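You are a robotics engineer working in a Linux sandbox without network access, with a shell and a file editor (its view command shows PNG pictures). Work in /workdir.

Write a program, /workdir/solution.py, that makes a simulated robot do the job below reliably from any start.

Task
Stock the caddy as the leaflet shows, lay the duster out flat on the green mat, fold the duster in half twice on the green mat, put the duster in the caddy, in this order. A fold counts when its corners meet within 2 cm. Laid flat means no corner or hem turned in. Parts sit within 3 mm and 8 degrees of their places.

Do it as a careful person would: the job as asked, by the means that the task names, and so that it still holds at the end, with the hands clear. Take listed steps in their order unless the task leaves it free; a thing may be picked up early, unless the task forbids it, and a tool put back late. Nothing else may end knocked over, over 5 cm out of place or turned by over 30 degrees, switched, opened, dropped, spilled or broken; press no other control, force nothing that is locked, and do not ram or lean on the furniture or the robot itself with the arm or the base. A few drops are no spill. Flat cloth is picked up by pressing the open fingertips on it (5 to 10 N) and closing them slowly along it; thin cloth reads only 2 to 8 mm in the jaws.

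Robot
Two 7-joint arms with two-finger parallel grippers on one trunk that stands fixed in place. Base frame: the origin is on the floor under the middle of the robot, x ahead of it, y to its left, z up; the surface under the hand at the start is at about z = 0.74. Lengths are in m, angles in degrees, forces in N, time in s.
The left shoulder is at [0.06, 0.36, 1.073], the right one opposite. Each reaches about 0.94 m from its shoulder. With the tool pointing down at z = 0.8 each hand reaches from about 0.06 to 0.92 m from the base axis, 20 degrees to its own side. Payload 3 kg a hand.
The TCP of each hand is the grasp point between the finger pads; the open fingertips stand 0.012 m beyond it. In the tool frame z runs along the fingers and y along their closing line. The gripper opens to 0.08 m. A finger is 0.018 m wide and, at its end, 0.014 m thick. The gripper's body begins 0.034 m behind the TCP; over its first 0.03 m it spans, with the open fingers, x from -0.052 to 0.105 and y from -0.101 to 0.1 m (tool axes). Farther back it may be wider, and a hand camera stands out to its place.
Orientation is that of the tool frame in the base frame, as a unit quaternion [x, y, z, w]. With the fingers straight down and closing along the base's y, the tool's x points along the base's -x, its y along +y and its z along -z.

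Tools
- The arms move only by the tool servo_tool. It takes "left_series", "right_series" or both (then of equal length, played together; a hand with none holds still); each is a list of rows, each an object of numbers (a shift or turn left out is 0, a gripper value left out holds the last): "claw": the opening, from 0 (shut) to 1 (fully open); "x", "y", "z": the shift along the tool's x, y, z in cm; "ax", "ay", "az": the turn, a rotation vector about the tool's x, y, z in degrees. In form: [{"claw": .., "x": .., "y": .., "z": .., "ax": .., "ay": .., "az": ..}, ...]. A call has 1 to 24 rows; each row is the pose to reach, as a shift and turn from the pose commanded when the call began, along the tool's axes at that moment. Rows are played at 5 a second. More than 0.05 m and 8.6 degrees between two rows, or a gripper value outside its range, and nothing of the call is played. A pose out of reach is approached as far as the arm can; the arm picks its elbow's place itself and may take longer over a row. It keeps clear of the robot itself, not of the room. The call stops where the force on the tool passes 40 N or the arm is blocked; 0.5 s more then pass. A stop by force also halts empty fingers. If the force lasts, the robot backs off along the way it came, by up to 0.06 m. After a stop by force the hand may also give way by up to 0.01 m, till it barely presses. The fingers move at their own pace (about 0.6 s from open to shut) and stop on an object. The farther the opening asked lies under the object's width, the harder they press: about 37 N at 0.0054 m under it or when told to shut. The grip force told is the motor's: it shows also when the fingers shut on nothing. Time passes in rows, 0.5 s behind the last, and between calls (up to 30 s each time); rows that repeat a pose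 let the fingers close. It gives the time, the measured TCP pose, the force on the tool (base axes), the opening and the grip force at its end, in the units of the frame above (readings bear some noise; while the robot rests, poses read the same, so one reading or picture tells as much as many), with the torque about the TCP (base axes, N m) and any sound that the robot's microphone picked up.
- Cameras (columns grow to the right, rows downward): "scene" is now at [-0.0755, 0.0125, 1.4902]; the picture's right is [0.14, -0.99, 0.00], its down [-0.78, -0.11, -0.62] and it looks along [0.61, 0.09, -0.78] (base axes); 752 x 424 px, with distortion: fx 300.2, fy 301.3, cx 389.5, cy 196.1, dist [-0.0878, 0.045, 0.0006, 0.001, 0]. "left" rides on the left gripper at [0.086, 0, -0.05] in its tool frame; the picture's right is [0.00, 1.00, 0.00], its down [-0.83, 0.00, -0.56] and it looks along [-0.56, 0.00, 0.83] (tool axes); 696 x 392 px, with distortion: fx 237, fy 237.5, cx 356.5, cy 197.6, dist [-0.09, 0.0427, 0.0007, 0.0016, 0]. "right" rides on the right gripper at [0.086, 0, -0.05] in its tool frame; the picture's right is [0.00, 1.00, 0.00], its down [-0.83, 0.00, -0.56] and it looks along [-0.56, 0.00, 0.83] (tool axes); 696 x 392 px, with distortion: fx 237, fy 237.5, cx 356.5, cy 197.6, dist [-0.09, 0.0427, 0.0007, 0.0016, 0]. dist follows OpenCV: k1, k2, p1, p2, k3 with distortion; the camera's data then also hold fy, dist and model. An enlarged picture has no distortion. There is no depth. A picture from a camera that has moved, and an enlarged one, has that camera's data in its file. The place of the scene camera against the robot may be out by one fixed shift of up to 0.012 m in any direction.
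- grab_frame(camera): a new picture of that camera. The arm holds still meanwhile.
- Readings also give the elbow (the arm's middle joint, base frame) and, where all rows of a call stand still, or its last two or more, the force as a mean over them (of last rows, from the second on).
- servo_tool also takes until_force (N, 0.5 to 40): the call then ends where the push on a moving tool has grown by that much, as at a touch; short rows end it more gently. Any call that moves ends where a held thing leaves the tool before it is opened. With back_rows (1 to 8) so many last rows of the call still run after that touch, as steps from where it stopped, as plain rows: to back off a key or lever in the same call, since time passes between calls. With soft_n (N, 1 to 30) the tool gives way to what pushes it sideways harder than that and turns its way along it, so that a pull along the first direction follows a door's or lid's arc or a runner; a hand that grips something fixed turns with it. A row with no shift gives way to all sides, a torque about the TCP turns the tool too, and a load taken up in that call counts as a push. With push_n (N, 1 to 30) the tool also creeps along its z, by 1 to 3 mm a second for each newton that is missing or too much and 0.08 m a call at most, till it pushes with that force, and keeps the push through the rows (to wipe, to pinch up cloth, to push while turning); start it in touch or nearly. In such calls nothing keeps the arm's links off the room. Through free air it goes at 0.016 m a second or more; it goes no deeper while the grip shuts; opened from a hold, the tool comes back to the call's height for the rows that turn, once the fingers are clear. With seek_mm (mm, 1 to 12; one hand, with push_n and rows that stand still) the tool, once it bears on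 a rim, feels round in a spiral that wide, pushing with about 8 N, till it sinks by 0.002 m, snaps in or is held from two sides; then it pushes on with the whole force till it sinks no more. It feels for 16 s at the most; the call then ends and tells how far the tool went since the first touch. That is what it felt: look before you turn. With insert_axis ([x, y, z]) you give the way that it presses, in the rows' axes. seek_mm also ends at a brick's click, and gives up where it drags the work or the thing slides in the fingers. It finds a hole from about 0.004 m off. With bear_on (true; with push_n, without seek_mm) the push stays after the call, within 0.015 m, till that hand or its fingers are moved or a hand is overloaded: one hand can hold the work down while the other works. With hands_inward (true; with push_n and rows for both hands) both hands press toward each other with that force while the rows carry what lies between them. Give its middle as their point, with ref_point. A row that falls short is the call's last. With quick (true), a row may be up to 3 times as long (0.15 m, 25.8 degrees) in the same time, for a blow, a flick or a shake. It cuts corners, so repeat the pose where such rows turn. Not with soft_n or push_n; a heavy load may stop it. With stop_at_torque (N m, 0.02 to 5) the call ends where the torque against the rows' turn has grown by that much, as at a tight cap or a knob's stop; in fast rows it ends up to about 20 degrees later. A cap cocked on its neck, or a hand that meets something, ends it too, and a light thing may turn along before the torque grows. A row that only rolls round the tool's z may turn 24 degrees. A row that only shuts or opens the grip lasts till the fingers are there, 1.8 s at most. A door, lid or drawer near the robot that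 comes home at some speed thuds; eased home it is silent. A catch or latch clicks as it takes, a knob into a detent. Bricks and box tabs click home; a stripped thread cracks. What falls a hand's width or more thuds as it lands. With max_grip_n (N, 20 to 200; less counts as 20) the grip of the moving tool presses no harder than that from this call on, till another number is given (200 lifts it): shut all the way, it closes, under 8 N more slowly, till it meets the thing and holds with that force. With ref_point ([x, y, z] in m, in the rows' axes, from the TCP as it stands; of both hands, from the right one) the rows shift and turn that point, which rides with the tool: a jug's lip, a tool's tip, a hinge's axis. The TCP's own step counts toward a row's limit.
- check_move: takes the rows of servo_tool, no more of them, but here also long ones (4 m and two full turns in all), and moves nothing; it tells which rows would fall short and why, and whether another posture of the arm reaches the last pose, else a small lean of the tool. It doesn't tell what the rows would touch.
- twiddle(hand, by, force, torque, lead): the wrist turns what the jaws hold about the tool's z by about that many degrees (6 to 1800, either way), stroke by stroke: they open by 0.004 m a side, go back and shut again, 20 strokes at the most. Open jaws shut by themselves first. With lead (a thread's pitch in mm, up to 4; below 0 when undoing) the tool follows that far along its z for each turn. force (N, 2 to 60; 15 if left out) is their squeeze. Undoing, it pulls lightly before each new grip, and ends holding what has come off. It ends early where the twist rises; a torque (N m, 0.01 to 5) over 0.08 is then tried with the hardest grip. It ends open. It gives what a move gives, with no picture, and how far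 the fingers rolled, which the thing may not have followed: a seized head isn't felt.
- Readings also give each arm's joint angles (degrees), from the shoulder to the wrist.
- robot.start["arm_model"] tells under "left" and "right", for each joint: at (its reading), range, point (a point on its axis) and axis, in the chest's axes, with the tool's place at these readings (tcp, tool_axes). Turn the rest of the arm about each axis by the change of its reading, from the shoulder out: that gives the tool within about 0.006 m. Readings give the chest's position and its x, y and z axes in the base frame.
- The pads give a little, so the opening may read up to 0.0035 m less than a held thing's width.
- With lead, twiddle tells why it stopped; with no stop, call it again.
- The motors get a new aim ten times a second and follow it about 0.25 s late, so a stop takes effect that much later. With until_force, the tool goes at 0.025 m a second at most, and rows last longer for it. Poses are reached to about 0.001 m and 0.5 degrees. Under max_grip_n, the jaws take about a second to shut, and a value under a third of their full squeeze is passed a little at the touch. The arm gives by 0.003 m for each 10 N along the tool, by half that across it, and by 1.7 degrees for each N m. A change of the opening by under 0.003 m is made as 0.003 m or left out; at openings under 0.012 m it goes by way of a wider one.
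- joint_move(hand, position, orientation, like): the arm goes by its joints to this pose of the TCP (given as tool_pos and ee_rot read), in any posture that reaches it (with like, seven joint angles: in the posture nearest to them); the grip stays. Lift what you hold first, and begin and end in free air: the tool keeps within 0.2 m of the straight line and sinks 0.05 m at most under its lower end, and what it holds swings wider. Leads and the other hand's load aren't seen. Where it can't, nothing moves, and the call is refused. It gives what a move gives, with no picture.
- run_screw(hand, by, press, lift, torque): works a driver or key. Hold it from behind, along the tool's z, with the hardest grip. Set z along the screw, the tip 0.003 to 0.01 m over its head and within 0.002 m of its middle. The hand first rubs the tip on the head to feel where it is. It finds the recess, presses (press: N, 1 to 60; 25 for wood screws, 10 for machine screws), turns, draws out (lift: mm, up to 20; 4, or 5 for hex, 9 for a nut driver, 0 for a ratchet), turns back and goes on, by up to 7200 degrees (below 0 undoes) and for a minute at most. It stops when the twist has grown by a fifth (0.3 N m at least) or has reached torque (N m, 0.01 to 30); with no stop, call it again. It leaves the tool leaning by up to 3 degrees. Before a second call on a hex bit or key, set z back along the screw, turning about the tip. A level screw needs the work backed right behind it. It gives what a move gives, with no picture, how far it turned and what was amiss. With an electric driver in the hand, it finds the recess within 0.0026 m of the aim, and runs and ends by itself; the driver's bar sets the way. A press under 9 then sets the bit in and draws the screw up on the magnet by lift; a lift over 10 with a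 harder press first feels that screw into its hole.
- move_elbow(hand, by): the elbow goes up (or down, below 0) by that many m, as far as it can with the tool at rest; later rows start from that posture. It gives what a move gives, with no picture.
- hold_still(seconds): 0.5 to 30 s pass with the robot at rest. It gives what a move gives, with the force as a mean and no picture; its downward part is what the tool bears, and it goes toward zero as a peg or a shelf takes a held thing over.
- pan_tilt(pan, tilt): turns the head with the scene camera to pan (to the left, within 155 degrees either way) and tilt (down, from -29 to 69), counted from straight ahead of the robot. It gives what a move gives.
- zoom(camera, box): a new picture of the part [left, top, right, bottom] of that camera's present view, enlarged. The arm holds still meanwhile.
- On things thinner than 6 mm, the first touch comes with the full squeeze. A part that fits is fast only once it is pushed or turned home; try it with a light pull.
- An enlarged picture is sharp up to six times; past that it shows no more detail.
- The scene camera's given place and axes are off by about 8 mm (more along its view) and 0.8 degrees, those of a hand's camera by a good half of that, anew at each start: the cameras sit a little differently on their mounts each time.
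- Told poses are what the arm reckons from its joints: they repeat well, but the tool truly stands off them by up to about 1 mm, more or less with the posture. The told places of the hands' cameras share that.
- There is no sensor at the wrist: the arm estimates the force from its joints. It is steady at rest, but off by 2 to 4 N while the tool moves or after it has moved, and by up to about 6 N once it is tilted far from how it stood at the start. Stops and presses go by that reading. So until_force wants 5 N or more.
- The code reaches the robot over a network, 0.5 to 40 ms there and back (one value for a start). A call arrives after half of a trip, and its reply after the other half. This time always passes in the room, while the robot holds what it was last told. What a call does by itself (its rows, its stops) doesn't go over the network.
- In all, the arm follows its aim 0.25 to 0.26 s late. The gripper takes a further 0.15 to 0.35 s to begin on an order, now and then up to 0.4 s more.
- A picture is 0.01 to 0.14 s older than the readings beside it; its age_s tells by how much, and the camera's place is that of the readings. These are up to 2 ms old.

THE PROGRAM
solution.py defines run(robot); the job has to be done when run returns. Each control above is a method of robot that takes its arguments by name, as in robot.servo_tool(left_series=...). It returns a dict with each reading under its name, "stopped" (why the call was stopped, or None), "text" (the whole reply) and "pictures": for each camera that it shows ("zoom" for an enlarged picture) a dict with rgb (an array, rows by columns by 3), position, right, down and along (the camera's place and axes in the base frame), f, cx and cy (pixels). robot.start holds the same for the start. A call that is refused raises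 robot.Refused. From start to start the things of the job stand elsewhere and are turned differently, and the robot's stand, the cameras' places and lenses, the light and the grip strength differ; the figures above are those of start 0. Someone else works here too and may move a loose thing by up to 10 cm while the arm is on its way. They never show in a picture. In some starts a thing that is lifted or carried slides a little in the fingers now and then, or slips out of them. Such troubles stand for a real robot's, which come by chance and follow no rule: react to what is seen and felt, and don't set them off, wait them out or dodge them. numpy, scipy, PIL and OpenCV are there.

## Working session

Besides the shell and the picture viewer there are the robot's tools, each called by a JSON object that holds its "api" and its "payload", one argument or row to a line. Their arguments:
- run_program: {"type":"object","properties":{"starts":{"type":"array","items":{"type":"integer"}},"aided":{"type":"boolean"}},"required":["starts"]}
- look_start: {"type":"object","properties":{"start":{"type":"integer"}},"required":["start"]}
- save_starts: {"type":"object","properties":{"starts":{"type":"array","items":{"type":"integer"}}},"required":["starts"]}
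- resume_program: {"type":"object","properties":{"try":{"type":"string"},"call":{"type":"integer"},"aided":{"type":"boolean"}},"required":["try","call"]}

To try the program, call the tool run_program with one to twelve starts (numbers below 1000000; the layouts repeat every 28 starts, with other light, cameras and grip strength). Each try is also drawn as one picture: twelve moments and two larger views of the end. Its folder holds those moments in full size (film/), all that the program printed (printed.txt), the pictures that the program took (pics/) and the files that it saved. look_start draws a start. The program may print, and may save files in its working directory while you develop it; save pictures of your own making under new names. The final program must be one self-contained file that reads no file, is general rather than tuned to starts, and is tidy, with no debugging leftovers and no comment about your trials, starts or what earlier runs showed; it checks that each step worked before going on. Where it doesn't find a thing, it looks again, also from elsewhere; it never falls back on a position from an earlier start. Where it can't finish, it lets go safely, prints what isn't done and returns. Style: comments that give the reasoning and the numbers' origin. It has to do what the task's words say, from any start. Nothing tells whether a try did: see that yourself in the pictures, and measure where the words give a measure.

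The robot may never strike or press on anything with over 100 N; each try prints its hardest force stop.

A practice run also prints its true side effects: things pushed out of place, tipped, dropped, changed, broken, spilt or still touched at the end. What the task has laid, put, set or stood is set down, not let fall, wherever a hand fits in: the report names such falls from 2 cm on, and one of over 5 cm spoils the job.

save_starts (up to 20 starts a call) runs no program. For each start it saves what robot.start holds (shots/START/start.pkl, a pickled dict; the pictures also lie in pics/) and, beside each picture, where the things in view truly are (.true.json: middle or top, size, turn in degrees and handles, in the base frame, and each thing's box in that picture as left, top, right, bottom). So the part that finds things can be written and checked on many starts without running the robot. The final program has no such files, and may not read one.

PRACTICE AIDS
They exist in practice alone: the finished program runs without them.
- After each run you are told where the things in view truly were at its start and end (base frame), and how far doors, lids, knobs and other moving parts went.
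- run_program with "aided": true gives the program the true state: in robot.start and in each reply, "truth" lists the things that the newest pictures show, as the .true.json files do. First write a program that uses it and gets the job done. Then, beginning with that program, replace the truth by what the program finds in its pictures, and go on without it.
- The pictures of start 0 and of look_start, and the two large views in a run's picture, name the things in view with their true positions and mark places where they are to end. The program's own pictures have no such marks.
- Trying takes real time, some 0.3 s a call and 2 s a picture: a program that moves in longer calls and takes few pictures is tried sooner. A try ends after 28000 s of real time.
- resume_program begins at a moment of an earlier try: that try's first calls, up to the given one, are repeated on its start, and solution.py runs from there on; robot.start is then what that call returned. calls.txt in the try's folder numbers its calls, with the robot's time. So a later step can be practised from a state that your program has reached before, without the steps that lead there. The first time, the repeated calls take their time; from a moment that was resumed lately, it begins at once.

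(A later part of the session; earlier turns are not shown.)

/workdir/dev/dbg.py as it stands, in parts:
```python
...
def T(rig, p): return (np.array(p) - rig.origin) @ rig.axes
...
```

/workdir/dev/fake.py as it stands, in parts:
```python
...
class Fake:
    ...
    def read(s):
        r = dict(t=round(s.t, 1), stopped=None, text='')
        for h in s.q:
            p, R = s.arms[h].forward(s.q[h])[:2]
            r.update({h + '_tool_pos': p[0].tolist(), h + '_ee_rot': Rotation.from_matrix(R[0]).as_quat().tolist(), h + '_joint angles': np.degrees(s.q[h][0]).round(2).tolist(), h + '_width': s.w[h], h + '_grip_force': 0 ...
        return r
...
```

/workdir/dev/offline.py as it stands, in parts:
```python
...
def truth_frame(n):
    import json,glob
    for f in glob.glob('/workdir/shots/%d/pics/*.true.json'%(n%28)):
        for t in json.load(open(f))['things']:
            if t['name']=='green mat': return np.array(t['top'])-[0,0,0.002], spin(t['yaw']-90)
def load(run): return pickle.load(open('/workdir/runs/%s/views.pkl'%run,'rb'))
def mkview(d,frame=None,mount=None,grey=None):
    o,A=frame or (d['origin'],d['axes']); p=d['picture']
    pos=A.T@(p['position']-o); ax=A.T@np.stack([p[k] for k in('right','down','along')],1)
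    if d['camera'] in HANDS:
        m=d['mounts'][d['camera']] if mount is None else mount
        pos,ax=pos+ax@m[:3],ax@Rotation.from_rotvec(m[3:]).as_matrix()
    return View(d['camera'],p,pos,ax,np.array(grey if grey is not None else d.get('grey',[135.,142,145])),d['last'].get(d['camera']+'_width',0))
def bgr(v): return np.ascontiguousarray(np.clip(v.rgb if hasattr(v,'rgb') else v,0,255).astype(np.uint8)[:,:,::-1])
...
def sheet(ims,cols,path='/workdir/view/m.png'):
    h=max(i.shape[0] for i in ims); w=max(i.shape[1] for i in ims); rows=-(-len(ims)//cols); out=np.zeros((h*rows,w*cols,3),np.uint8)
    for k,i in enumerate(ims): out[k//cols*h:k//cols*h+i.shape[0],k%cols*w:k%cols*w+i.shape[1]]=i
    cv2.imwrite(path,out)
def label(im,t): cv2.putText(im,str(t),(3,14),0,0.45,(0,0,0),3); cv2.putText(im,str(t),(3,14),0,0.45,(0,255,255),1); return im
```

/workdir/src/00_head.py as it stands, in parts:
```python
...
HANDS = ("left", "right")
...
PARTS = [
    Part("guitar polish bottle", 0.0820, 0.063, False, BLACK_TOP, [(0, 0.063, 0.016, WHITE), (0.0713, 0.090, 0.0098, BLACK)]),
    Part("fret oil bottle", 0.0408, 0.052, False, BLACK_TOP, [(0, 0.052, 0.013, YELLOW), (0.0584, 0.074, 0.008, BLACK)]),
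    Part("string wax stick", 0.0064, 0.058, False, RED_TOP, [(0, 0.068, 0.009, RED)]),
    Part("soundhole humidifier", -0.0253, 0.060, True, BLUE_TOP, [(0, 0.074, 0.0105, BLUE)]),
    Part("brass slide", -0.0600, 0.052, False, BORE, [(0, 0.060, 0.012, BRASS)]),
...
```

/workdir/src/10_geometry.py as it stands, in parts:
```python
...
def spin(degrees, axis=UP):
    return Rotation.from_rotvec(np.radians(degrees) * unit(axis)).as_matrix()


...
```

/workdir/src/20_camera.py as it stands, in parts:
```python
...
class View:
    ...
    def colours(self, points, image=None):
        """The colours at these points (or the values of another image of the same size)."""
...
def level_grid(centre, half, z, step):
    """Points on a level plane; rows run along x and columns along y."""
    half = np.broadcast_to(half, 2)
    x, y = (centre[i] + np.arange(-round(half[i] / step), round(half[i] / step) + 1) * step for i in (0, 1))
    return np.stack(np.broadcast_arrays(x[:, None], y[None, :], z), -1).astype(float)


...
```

View /workdir/runs/026_start0/sheet.png

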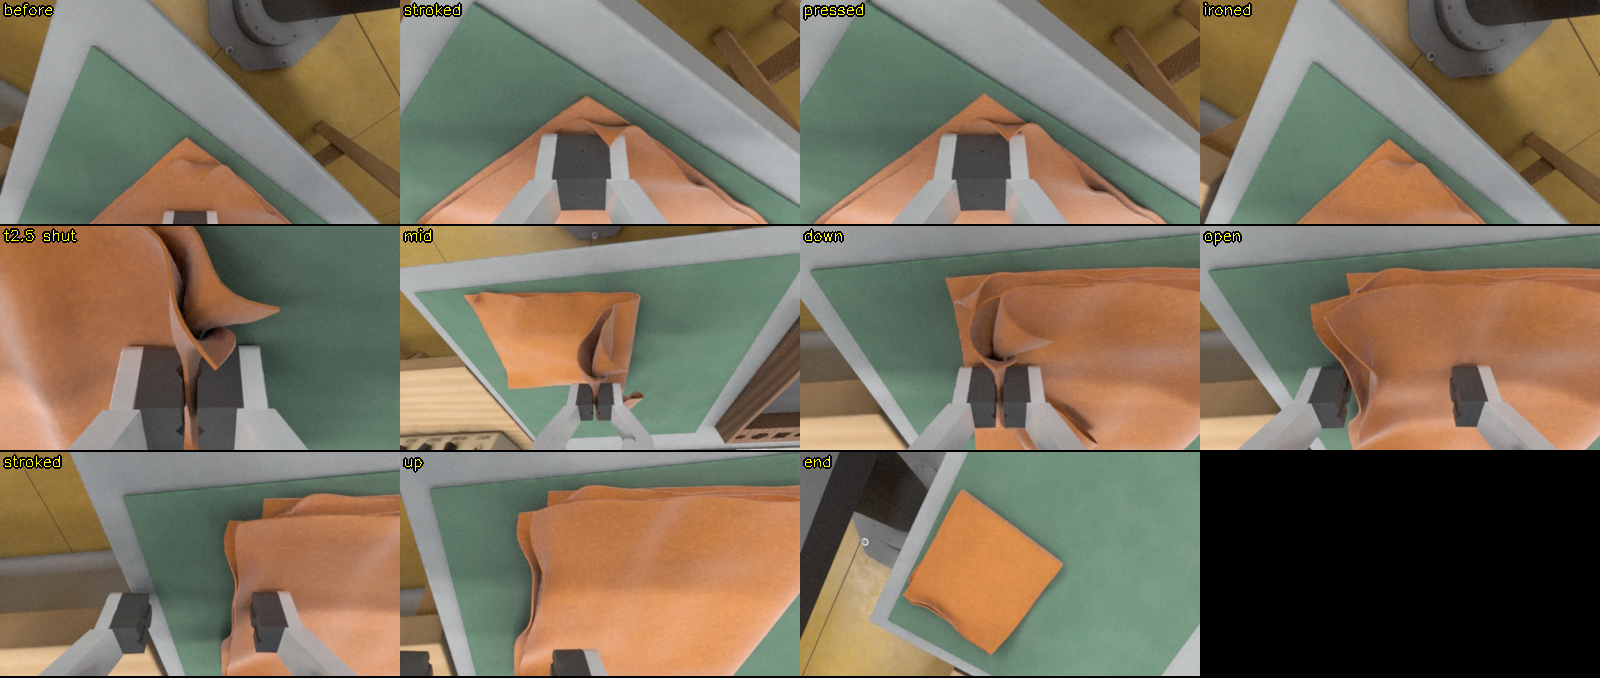

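```bash
cd /workdir && cat dev/heaps.py; for i in 2 3 4; do echo "### e$i"; cat dev/e$i.py; done; python3 - <<'E'
exec(open('/workdir/dev/offline.py').read())
import json,glob
for n in range(28):
    o,A=truth_frame(n); s=pickle.load(open('/workdir/shots/%d/start.pkl'%n,'rb'))
    d=[t for f in glob.glob('/workdir/shots/%d/pics/*.true.json'%n) for t in json.load(open(f))['things'] if t['name']=='duster']
    K=(np.array(d[0]['own_corners'])-o)@A
    print(n,'shoulders',((np.array([[.06,.36,0],[.06,-.36,0]])-o)@A)[:,:2].round(2).tolist(),'heap',(K*1000).round().astype(int).tolist(),round(d[0]['top_z']-o[2],3))
E
```

```text
import pickle, json, numpy as np, cv2
def proj(p,P):
    d=np.atleast_2d(P)-p['position']; z=d@p['along']; x,y=d@p['right']/z,d@p['down']/z
    k1,k2,p1,p2,_=p.get('dist',[0]*5); r2=x*x+y*y; k=1+k1*r2+k2*r2*r2
    return np.c_[p['cx']+p['f']*(x*k+2*p1*x*y+p2*(r2+2*x*x)), p['cy']+p.get('fy',p['f'])*(y*k+p1*(r2+2*y*y)+2*p2*x*y)]
ims=[]
for i in range(28):
    s=pickle.load(open(f'shots/{i}/start.pkl','rb'))
    p=s['pictures']['right']
    t=[t for t in json.load(open(f'shots/{i}/pics/000_right.true.json'))['things'] if t['name']=='duster'][0]
    c=proj(p,t['centre'])[0]; h=62
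    M=np.array([[260/(2*h),0,-(c[0]-h)*260/(2*h)],[0,260/(2*h),-(c[1]-h)*260/(2*h)]])
    im=cv2.warpAffine(p['rgb'],M,(260,260),flags=cv2.INTER_CUBIC)
    for k,q in enumerate(proj(p,t['own_corners'])):
        q=M@np.r_[q,1]; cv2.circle(im,(int(q[0]),int(q[1])),3,(0,0,255),1); cv2.putText(im,str(k),(int(q[0])+4,int(q[1])-3),0,0.45,(0,0,255),1)
    cv2.putText(im,str(i),(3,15),0,0.5,(255,255,0),1)
    ims.append(im)
cv2.imwrite('view/m.png',np.vstack([np.hstack(ims[j:j+7]) for j in range(0,28,7)])[:,:,::-1])
### e2
def topview(b,h,c=(0.437,0.017),yaw=0,H=0.36):
    R=rz(yaw)@rax([0,1,0],24)@DOWN
    cam=np.array([c[0],c[1],0.742+H]); p=cam-R@np.array([0.086,0,-0.05])
    b.go(**{h:[(p,R,1.0)]}); P=b.pic(h); return b.zoom_at(h,P,[c[0],c[1],0.742],0.19)
def run(robot):
    b=Bot(robot)
    for i in range(3):
        b.call('hold_still',seconds=1); S=b.pic('scene'); b.duster()
    b.zoom_at('scene',S,[0.45,0,1.0],0.2)
    # lay down: tip trails along tool -x
    b.go(right=[([0.56,-0.09,1.11],down(-45))],step=0.03); b.call('hold_still',seconds=1); b.pic('scene'); b.duster()
    b.go(right=[([0.53,-0.06,1.03],None),([0.33,0.13,0.79],None),([0.32,0.14,0.76],None)],step=0.02); b.pic('scene'); b.duster()
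    b.go(right=[(None,None,0.4),(None,None,0.4),(None,None,0.4),([0.32,0.14,0.85],None,0.4)],step=0.02)
    topview(b,'right'); b.duster(); b.state('right')
### e3
def run(robot):
    b=Bot(robot); c=(0.437,0.017)
    P=b.pic('right'); O=outline(P,c,'o1.png'); t=b.duster()
    A=np.array(t['own_corners'][0][:2]); C=np.array(t['own_corners'][2][:2])
    ax=unit(C-A); nrm=np.array([ax[1],-ax[0]])
    Q=O[np.argmax((O-A)@nrm)]; print('A',A,'Q',Q,np.linalg.norm(Q-A))
    e=unit(Q-A); inw=np.array([-e[1],e[0]])
    gA=A+ax*0.02; gQ=Q-e*0.012+inw*0.012
    jump(b,"right",P3(gQ,0.88),cam_to(e))
    jump(b,"left",[0.42,0.3,1.05],cam_to(-e)); b.go(left=[(P3(gA,0.88),cam_to(-e),0.5)],right=[(None,None,0.5)])
    b.go(left=[(P3(gA,0.757),None)],right=[(P3(gQ,0.757),None)],step=0.03); b.pic('left'); b.pic('right')
    pinch2(b,['left','right'],0.5); b.pic('left'); b.pic('right')
    L=np.linalg.norm(gQ-gA)
    b.go(left=[(P3(gA,1.03),None),([0.55,0.017+L/2,1.03],cam_to([0,1]))],right=[(P3(gQ,1.03),None),([0.55,0.017-L/2,1.03],cam_to([0,-1]))],step=0.035)
    S=b.pic('scene'); b.zoom_at('scene',S,[0.55,0.017,0.92],0.2); b.duster(); b.state('left'); b.state('right')
    b.go(left=[([0.54,0.017+L/2,0.96],None),([0.33,0.017+L/2,0.78],None),([0.30,0.017+L/2,0.76],None)],right=[([0.54,0.017-L/2,0.96],None),([0.33,0.017-L/2,0.78],None),([0.30,0.017-L/2,0.76],None)],step=0.025)
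    b.go(right=[(None,None,0.4)]*3+[([0.30,0.017-L/2,0.9],None)])
    P=topview(b,'right',(0.46,-0.03)); outline(P,c,'o2.png'); b.duster(); b.state('right')
### e4
def run(robot):
    b=Bot(robot); c=(0.437,0.017)
    gD=b.pose('left')[0][:2]; gC=b.pose('right')[0][:2]; e=unit(gD-gC); inw=np.array([-e[1],e[0]])
    L=np.linalg.norm(gD-gC); yl,yr=c[1]+L/2,c[1]-L/2; print(L)
    glide(b,left=[(P3(gD+inw*0.05,1.0),None),([0.61,yl,1.04],cam_to([0,1]))],right=[(P3(gC+inw*0.05,1.0),None),([0.61,yr,1.04],cam_to([0,-1]))],speed=0.15,hold=4)
    S=b.pic('scene'); b.zoom_at('scene',S,[0.6,0.017,0.92],0.2); b.duster(); b.state('left'); b.state('right')
    w=[(0.62,1.0),(0.57,0.97),(0.37,0.775),(0.345,0.757),(0.325,0.757)]
    glide(b,left=[([x,yl,z],None) for x,z in w],right=[([x,yr,z],None) for x,z in w],speed=0.11); b.pic('left'); b.pic('right'); b.duster()
    b.go(left=[(None,None,0.4)]*4,right=[(None,None,0.4)]*4);b.pic('left'); b.pic('right'); b.duster()
    w=[(0.285,0.757),(0.275,0.80),(0.30,0.88)]
    glide(b,left=[([x,yl,z],None) for x,z in w],right=[([x,yr,z],None) for x,z in w],speed=0.08)
    b.go(left=[([0.42,0.35,1.0],None)],right=[([0.4,yr,0.95],None)])
    P=topview(b,'right'); outline(P,c,'o2.png'); b.duster(); b.state('right')
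0 shoulders [[-0.38, 0.34], [-0.38, -0.38]] heap [[162, -29, 10], [162, -88, 4], [352, -74, 1], [289, 15, 5]] 0.061
1 shoulders [[-0.38, 0.34], [-0.38, -0.38]] heap [[269, 11, 1], [235, -49, 6], [414, -102, 1], [352, 43, 3]] 0.061
2 shoulders [[-0.38, 0.24], [-0.38, -0.48]] heap [[236, 10, 1], [240, -47, 4], [408, -110, 1], [376, 23, 3]] 0.062
3 shoulders [[-0.38, 0.24], [-0.38, -0.48]] heap [[218, -17, 1], [193, -89, 1], [381, -64, 1], [330, 52, 3]] 0.05
4 shoulders [[-0.8, 0.23], [-0.29, -0.28]] heap [[205, -14, 1], [180, -84, 11], [371, -114, 1], [298, 18, 3]] 0.058
5 shoulders [[-0.38, 0.34], [-0.38, -0.38]] heap [[189, 15, 1], [151, -56, 11], [352, -31, 1], [257, 59, 3]] 0.054
6 shoulders [[-0.38, 0.34], [-0.38, -0.38]] heap [[261, 29, 1], [240, -37, 8], [438, -100, 1], [336, 72, 4]] 0.061
7 shoulders [[-0.43, 0.34], [-0.43, -0.38]] heap [[229, 35, 3], [206, -33, 5], [388, -62, 1], [313, 59, 2]] 0.059
8 shoulders [[-0.38, 0.34], [-0.38, -0.38]] heap [[259, 11, 1], [232, -65, 4], [417, -70, 1], [368, 26, 8]] 0.063
9 shoulders [[-0.38, 0.34], [-0.38, -0.38]] heap [[175, 61, 15], [174, -2, 6], [341, -42, 1], [258, 82, 9]] 0.057
10 shoulders [[-0.38, 0.34], [-0.38, -0.38]] heap [[267, 12, 1], [199, -30, 2], [380, -75, 4], [348, 32, 2]] 0.056
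11 shoulders [[-0.38, 0.24], [-0.38, -0.48]] heap [[248, -21, 1], [198, -67, 13], [392, -69, 3], [318, 48, 2]] 0.062
12 shoulders [[-0.38, 0.34], [-0.38, -0.38]] heap [[231, 38, 1], [198, -32, 18], [376, -97, 1], [326, 26, 1]] 0.048
13 shoulders [[-0.38, 0.24], [-0.38, -0.48]] heap [[197, -41, 1], [221, -114, 2], [390, -40, 1], [292, 27, 9]] 0.061
14 shoulders [[-0.43, 0.19], [-0.43, -0.53]] heap [[238, -12, 1], [186, -63, 12], [394, -108, 1], [317, 17, 2]] 0.058
15 shoulders [[-0.43, 0.19], [-0.43, -0.53]] heap [[266, 25, 1], [225, -28, 10], [405, -82, 1], [359, 34, 4]] 0.063
16 shoulders [[-0.38, 0.34], [-0.38, -0.38]] heap [[180, 34, 2], [154, -41, 8], [343, -34, 1], [276, 55, 6]] 0.061
17 shoulders [[-0.38, 0.34], [-0.38, -0.38]] heap [[227, -9, 1], [199, -79, 12], [384, -64, 1], [334, 7, 4]] 0.06
18 shoulders [[-0.38, 0.24], [-0.38, -0.48]] heap [[197, -9, 1], [184, -94, 15], [356, -16, 1], [273, 44, 3]] 0.057
19 shoulders [[-0.38, 0.34], [-0.38, -0.38]] heap [[217, 21, 1], [166, -50, 7], [369, -98, 1], [348, 11, 2]] 0.06
20 shoulders [[-0.38, 0.24], [-0.38, -0.48]] heap [[214, 12, 4], [186, -63, 7], [379, -37, 2], [273, 49, 3]] 0.058
21 shoulders [[-0.38, 0.34], [-0.38, -0.38]] heap [[207, -36, 1], [184, -98, 10], [350, -12, 1], [270, 53, 2]] 0.06
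22 shoulders [[-0.38, 0.24], [-0.38, -0.48]] heap [[215, -22, 1], [218, -96, 10], [382, -23, 1], [322, 30, 2]] 0.064
23 shoulders [[-0.38, 0.14], [-0.38, -0.58]] heap [[206, 23, 1], [167, -40, 7], [358, -111, 1], [301, 20, 2]] 0.062
24 shoulders [[-0.38, 0.24], [-0.38, -0.48]] heap [[191, 7, 1], [198, -98, 1], [376, -44, 1], [323, 68, 4]] 0.054
25 shoulders [[-0.38, 0.34], [-0.38, -0.38]] heap [[201, -35, 1], [194, -115, 9], [354, -31, 2], [285, 30, 3]] 0.062
26 shoulders [[-0.38, 0.34], [-0.38, -0.38]] heap [[251, -4, 2], [219, -79, 9], [426, -88, 1], [331, 19, 2]] 0.057
27 shoulders [[-0.38, 0.34], [-0.38, -0.38]] heap [[205, 21, 1], [167, -55, 11], [356, -27, 2], [253, 61, 3]] 0.056
```

```bash
cd /workdir && python3 dev/heaps.py
```

```text
(no output)
```

View /workdir/view/m.png

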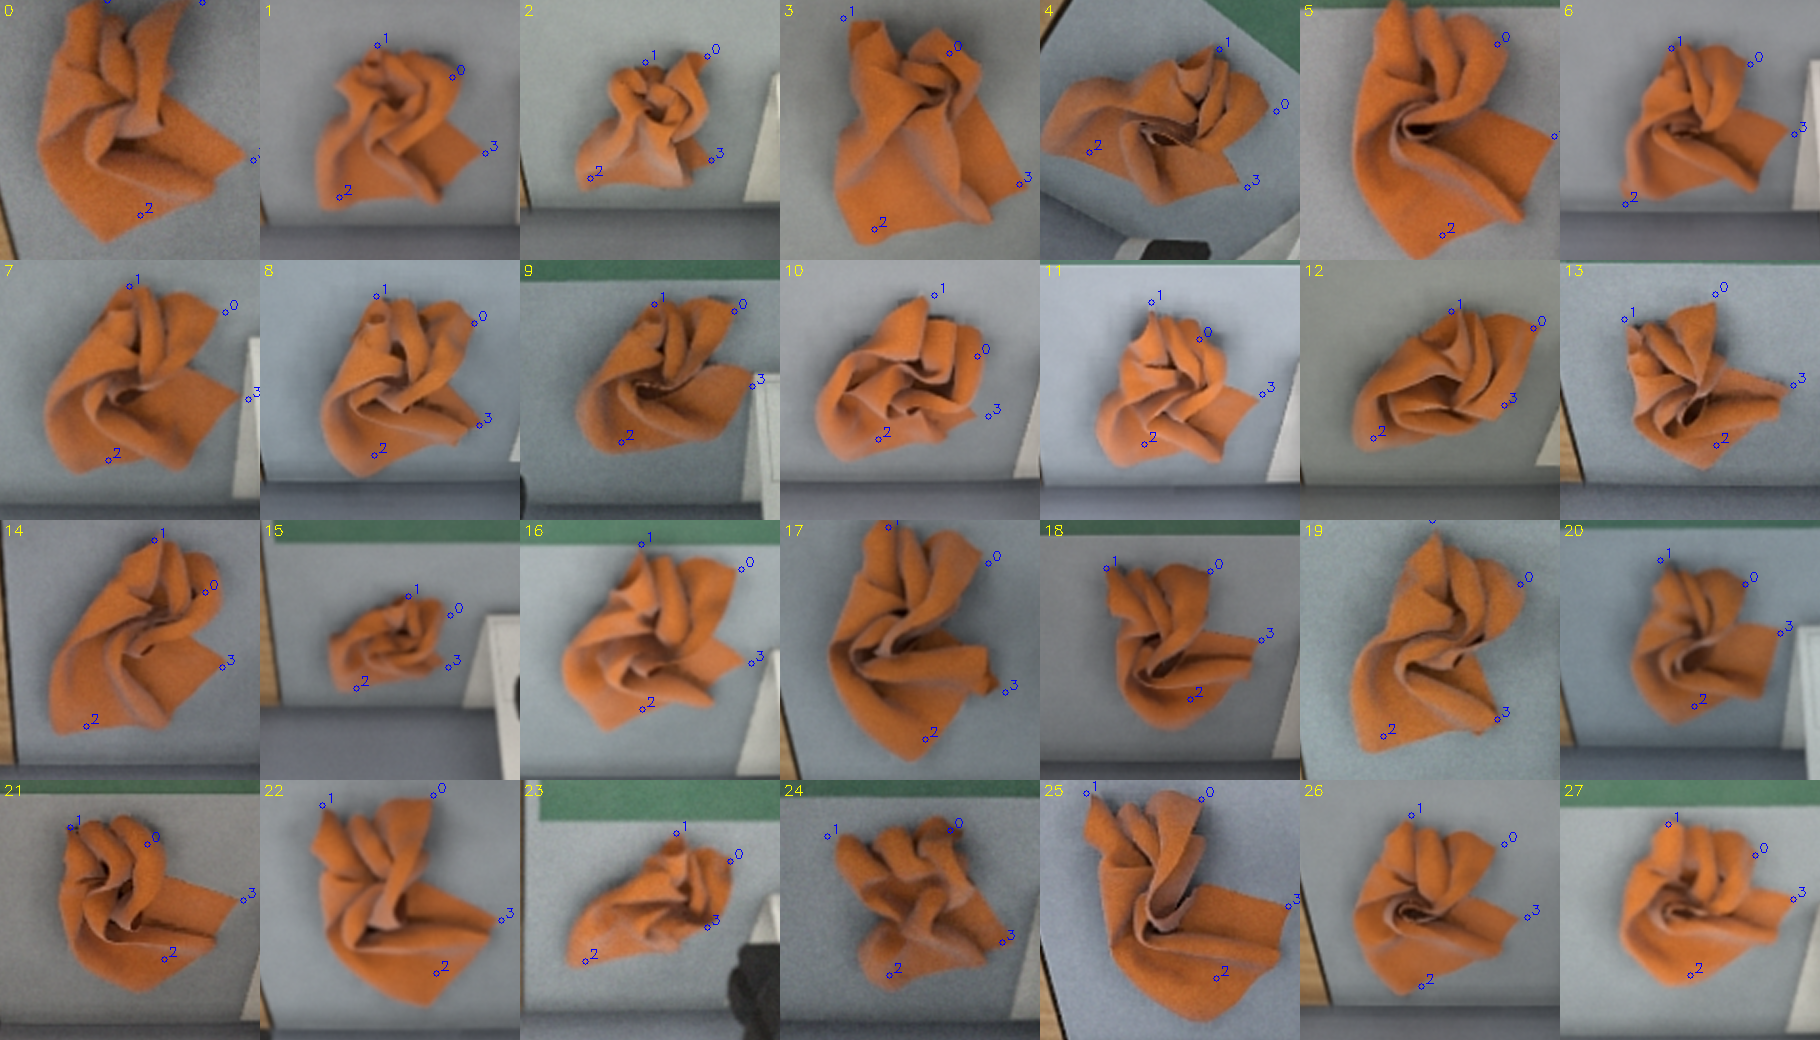

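```bash
cd /workdir && python3 - <<'E'
exec(open('/workdir/dev/offline.py').read())
import json,glob,collections
ext=collections.defaultdict(list)
for n in range(28):
    o,A=truth_frame(n)
    for f in glob.glob('/workdir/shots/%d/pics/*.true.json'%n):
        for t in json.load(open(f))['things']:
            if 'centre' in t and 'size' in t and t['name'] not in [p.name for p in PARTS]:
                c=(np.array(t['centre'])-o)@A; R=A.T@spin(t.get('yaw',0)); h=np.abs(R)@np.array(t['size'])/2
                ext[t['name']].append(np.r_[c-h,c+h])
for k,v in ext.items():
    v=np.array(v); lo,hi=v[:,:3].min(0),v[:,3:].max(0)
    if hi[1]>-0.5 and lo[1]<0.7: print(k,len(v),lo.round(3),hi.round(3))
ims=[]
for run in ['024_start14','024_start19','024_start23','024_start4','023_start0','021_start9']:
    D=load(run); d=[d for d in D if d['camera'] in HANDS][2]; v=mkview(d,(D[-1]['origin'],D[-1]['axes']),D[-1]['mounts'][d['camera']],D[-1]['grey'])
    g=level_grid([0.1,0.05],[0.38,0.45],0.004,0.002); sh,seen=v.colours(g,v.shades); rgb=v.colours(g)[0]
    a=sh[...,0]-sh[...,1]; b=sh[...,1]-sh[...,2]
    m=np.zeros_like(rgb); m[(a>0.3)&(b>0.15)]=(0,0,255); m[(a>0.5)&(b>0.4)]=(0,255,0); m[(a>0.6)&(b>0.5)]=(255,255,255); m*=seen[...,None]
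    ims+= [label(bgr((rgb*seen[...,None])[::-1,::-1]),run),bgr(m[::-1,::-1])]
sheet(ims,4)
E
```

```text
burnt valve 96 [ 0.132 -0.431  0.046] [ 0.164 -0.323  0.132]
thumb nut 63 [ 0.135 -0.39   0.138] [ 0.161 -0.363  0.154]
retainer bar 51 [ 0.132 -0.433  0.13 ] [ 0.164 -0.321  0.138]
pickup cover 81 [-0.046  0.603  0.   ] [0.006 0.7   0.022]
amplifier chassis 21 [ 0.096 -0.527 -0.   ] [ 0.27  -0.227  0.15 ]
caddy 69 [-0.118  0.201  0.   ] [0.138 0.412 0.03 ]
pole piece 177 [0.105 0.622 0.008] [0.165 0.731 0.032]
leaflet 15 [0.186 0.059 0.001] [0.454 0.503 0.266]Traceback (most recent call last):
  File "<stdin>", line 16, in <module>
KeyError: 'grey'
```

View /workdir/view/m.png

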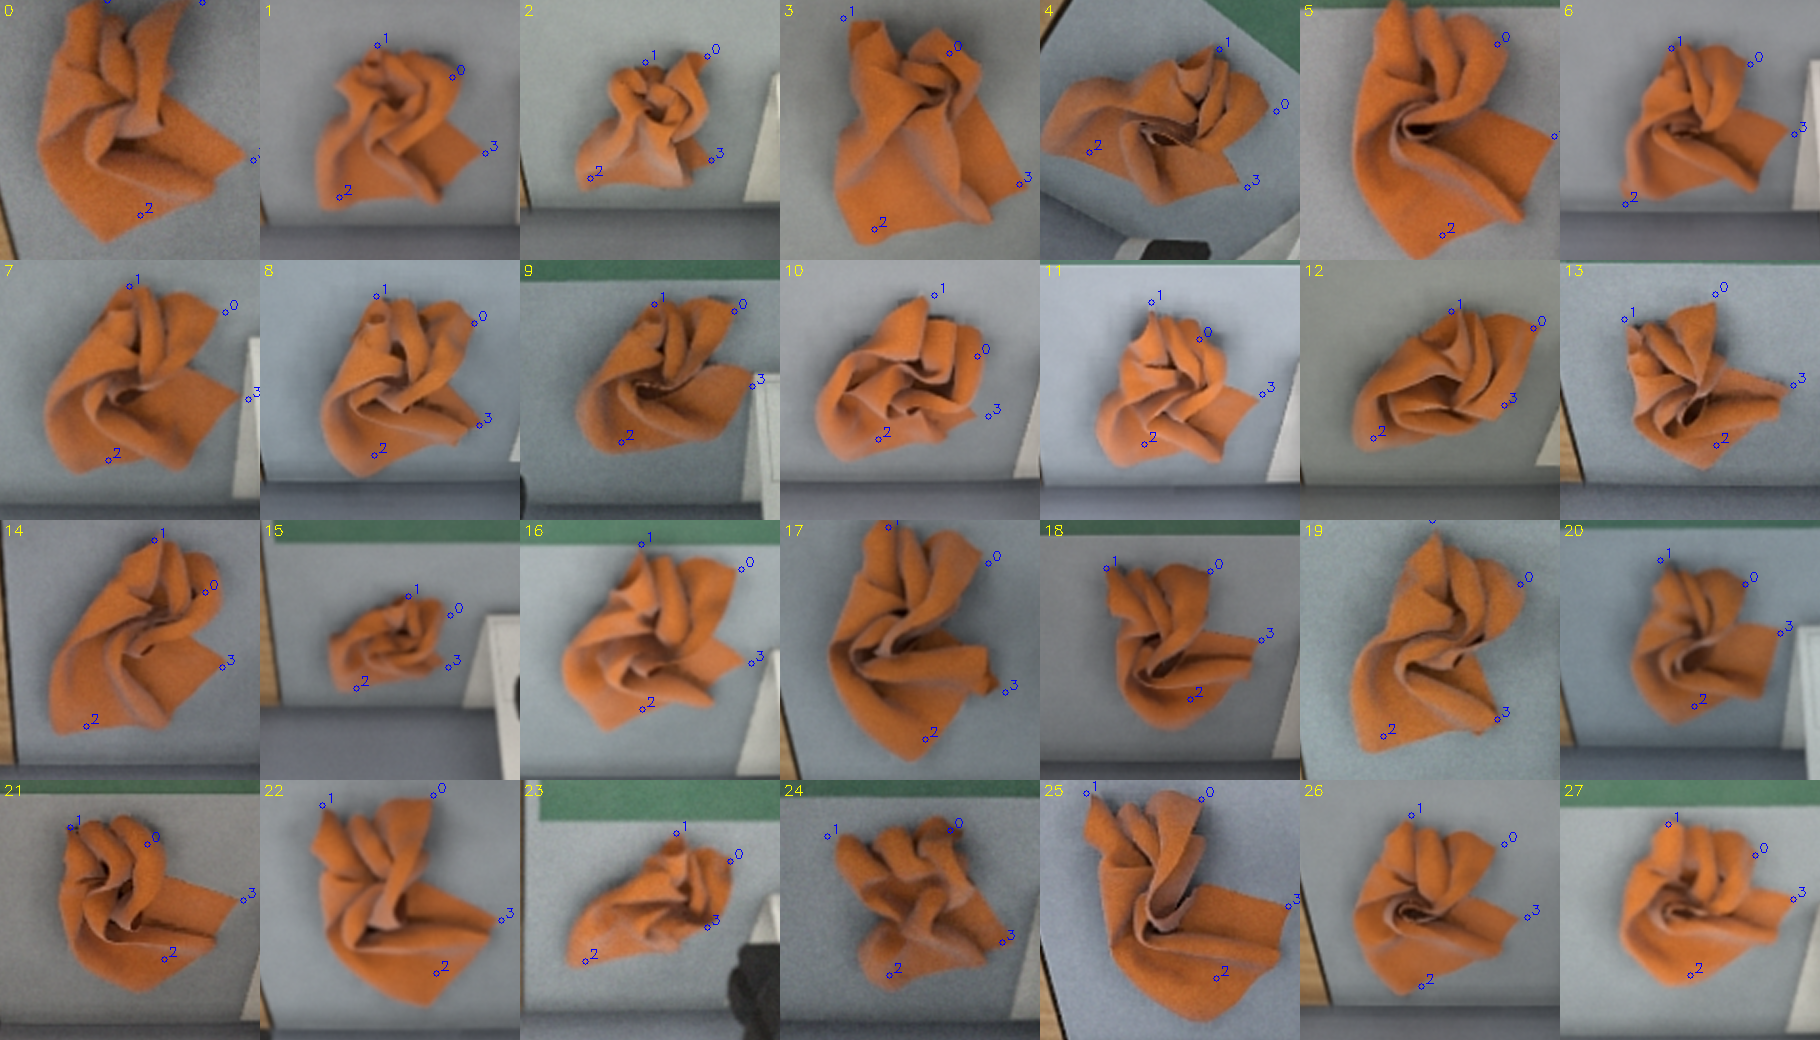

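```bash
cd /workdir && python3 - <<'E'
exec(open('/workdir/dev/offline.py').read())
ims=[]
for run in ['024_start14','024_start19','024_start23','024_start4']:
    D=load(run); d=[d for d in D if d['camera'] in HANDS][2]; v=mkview(d,(D[-1]['origin'],D[-1]['axes']),D[-1]['mounts'][d['camera']],D[-1]['grey'])
    g=level_grid([0.1,0.05],[0.38,0.40],0.004,0.002); sh,seen=v.colours(g,v.shades); rgb=v.colours(g)[0]
    a=sh[...,0]-sh[...,1]; b=sh[...,1]-sh[...,2]
    m=np.zeros_like(rgb); m[(a>0.3)&(b>0.15)]=(0,0,255); m[(a>0.5)&(b>0.4)]=(0,255,0); m[(a>0.6)&(b>0.5)]=(255,255,255); m*=seen[...,None]
    ims+= [label(bgr((rgb*seen[...,None])[::-1,::-1]),run),bgr(m[::-1,::-1])]
sheet(ims,4)
E
```

```text
(no output)
```

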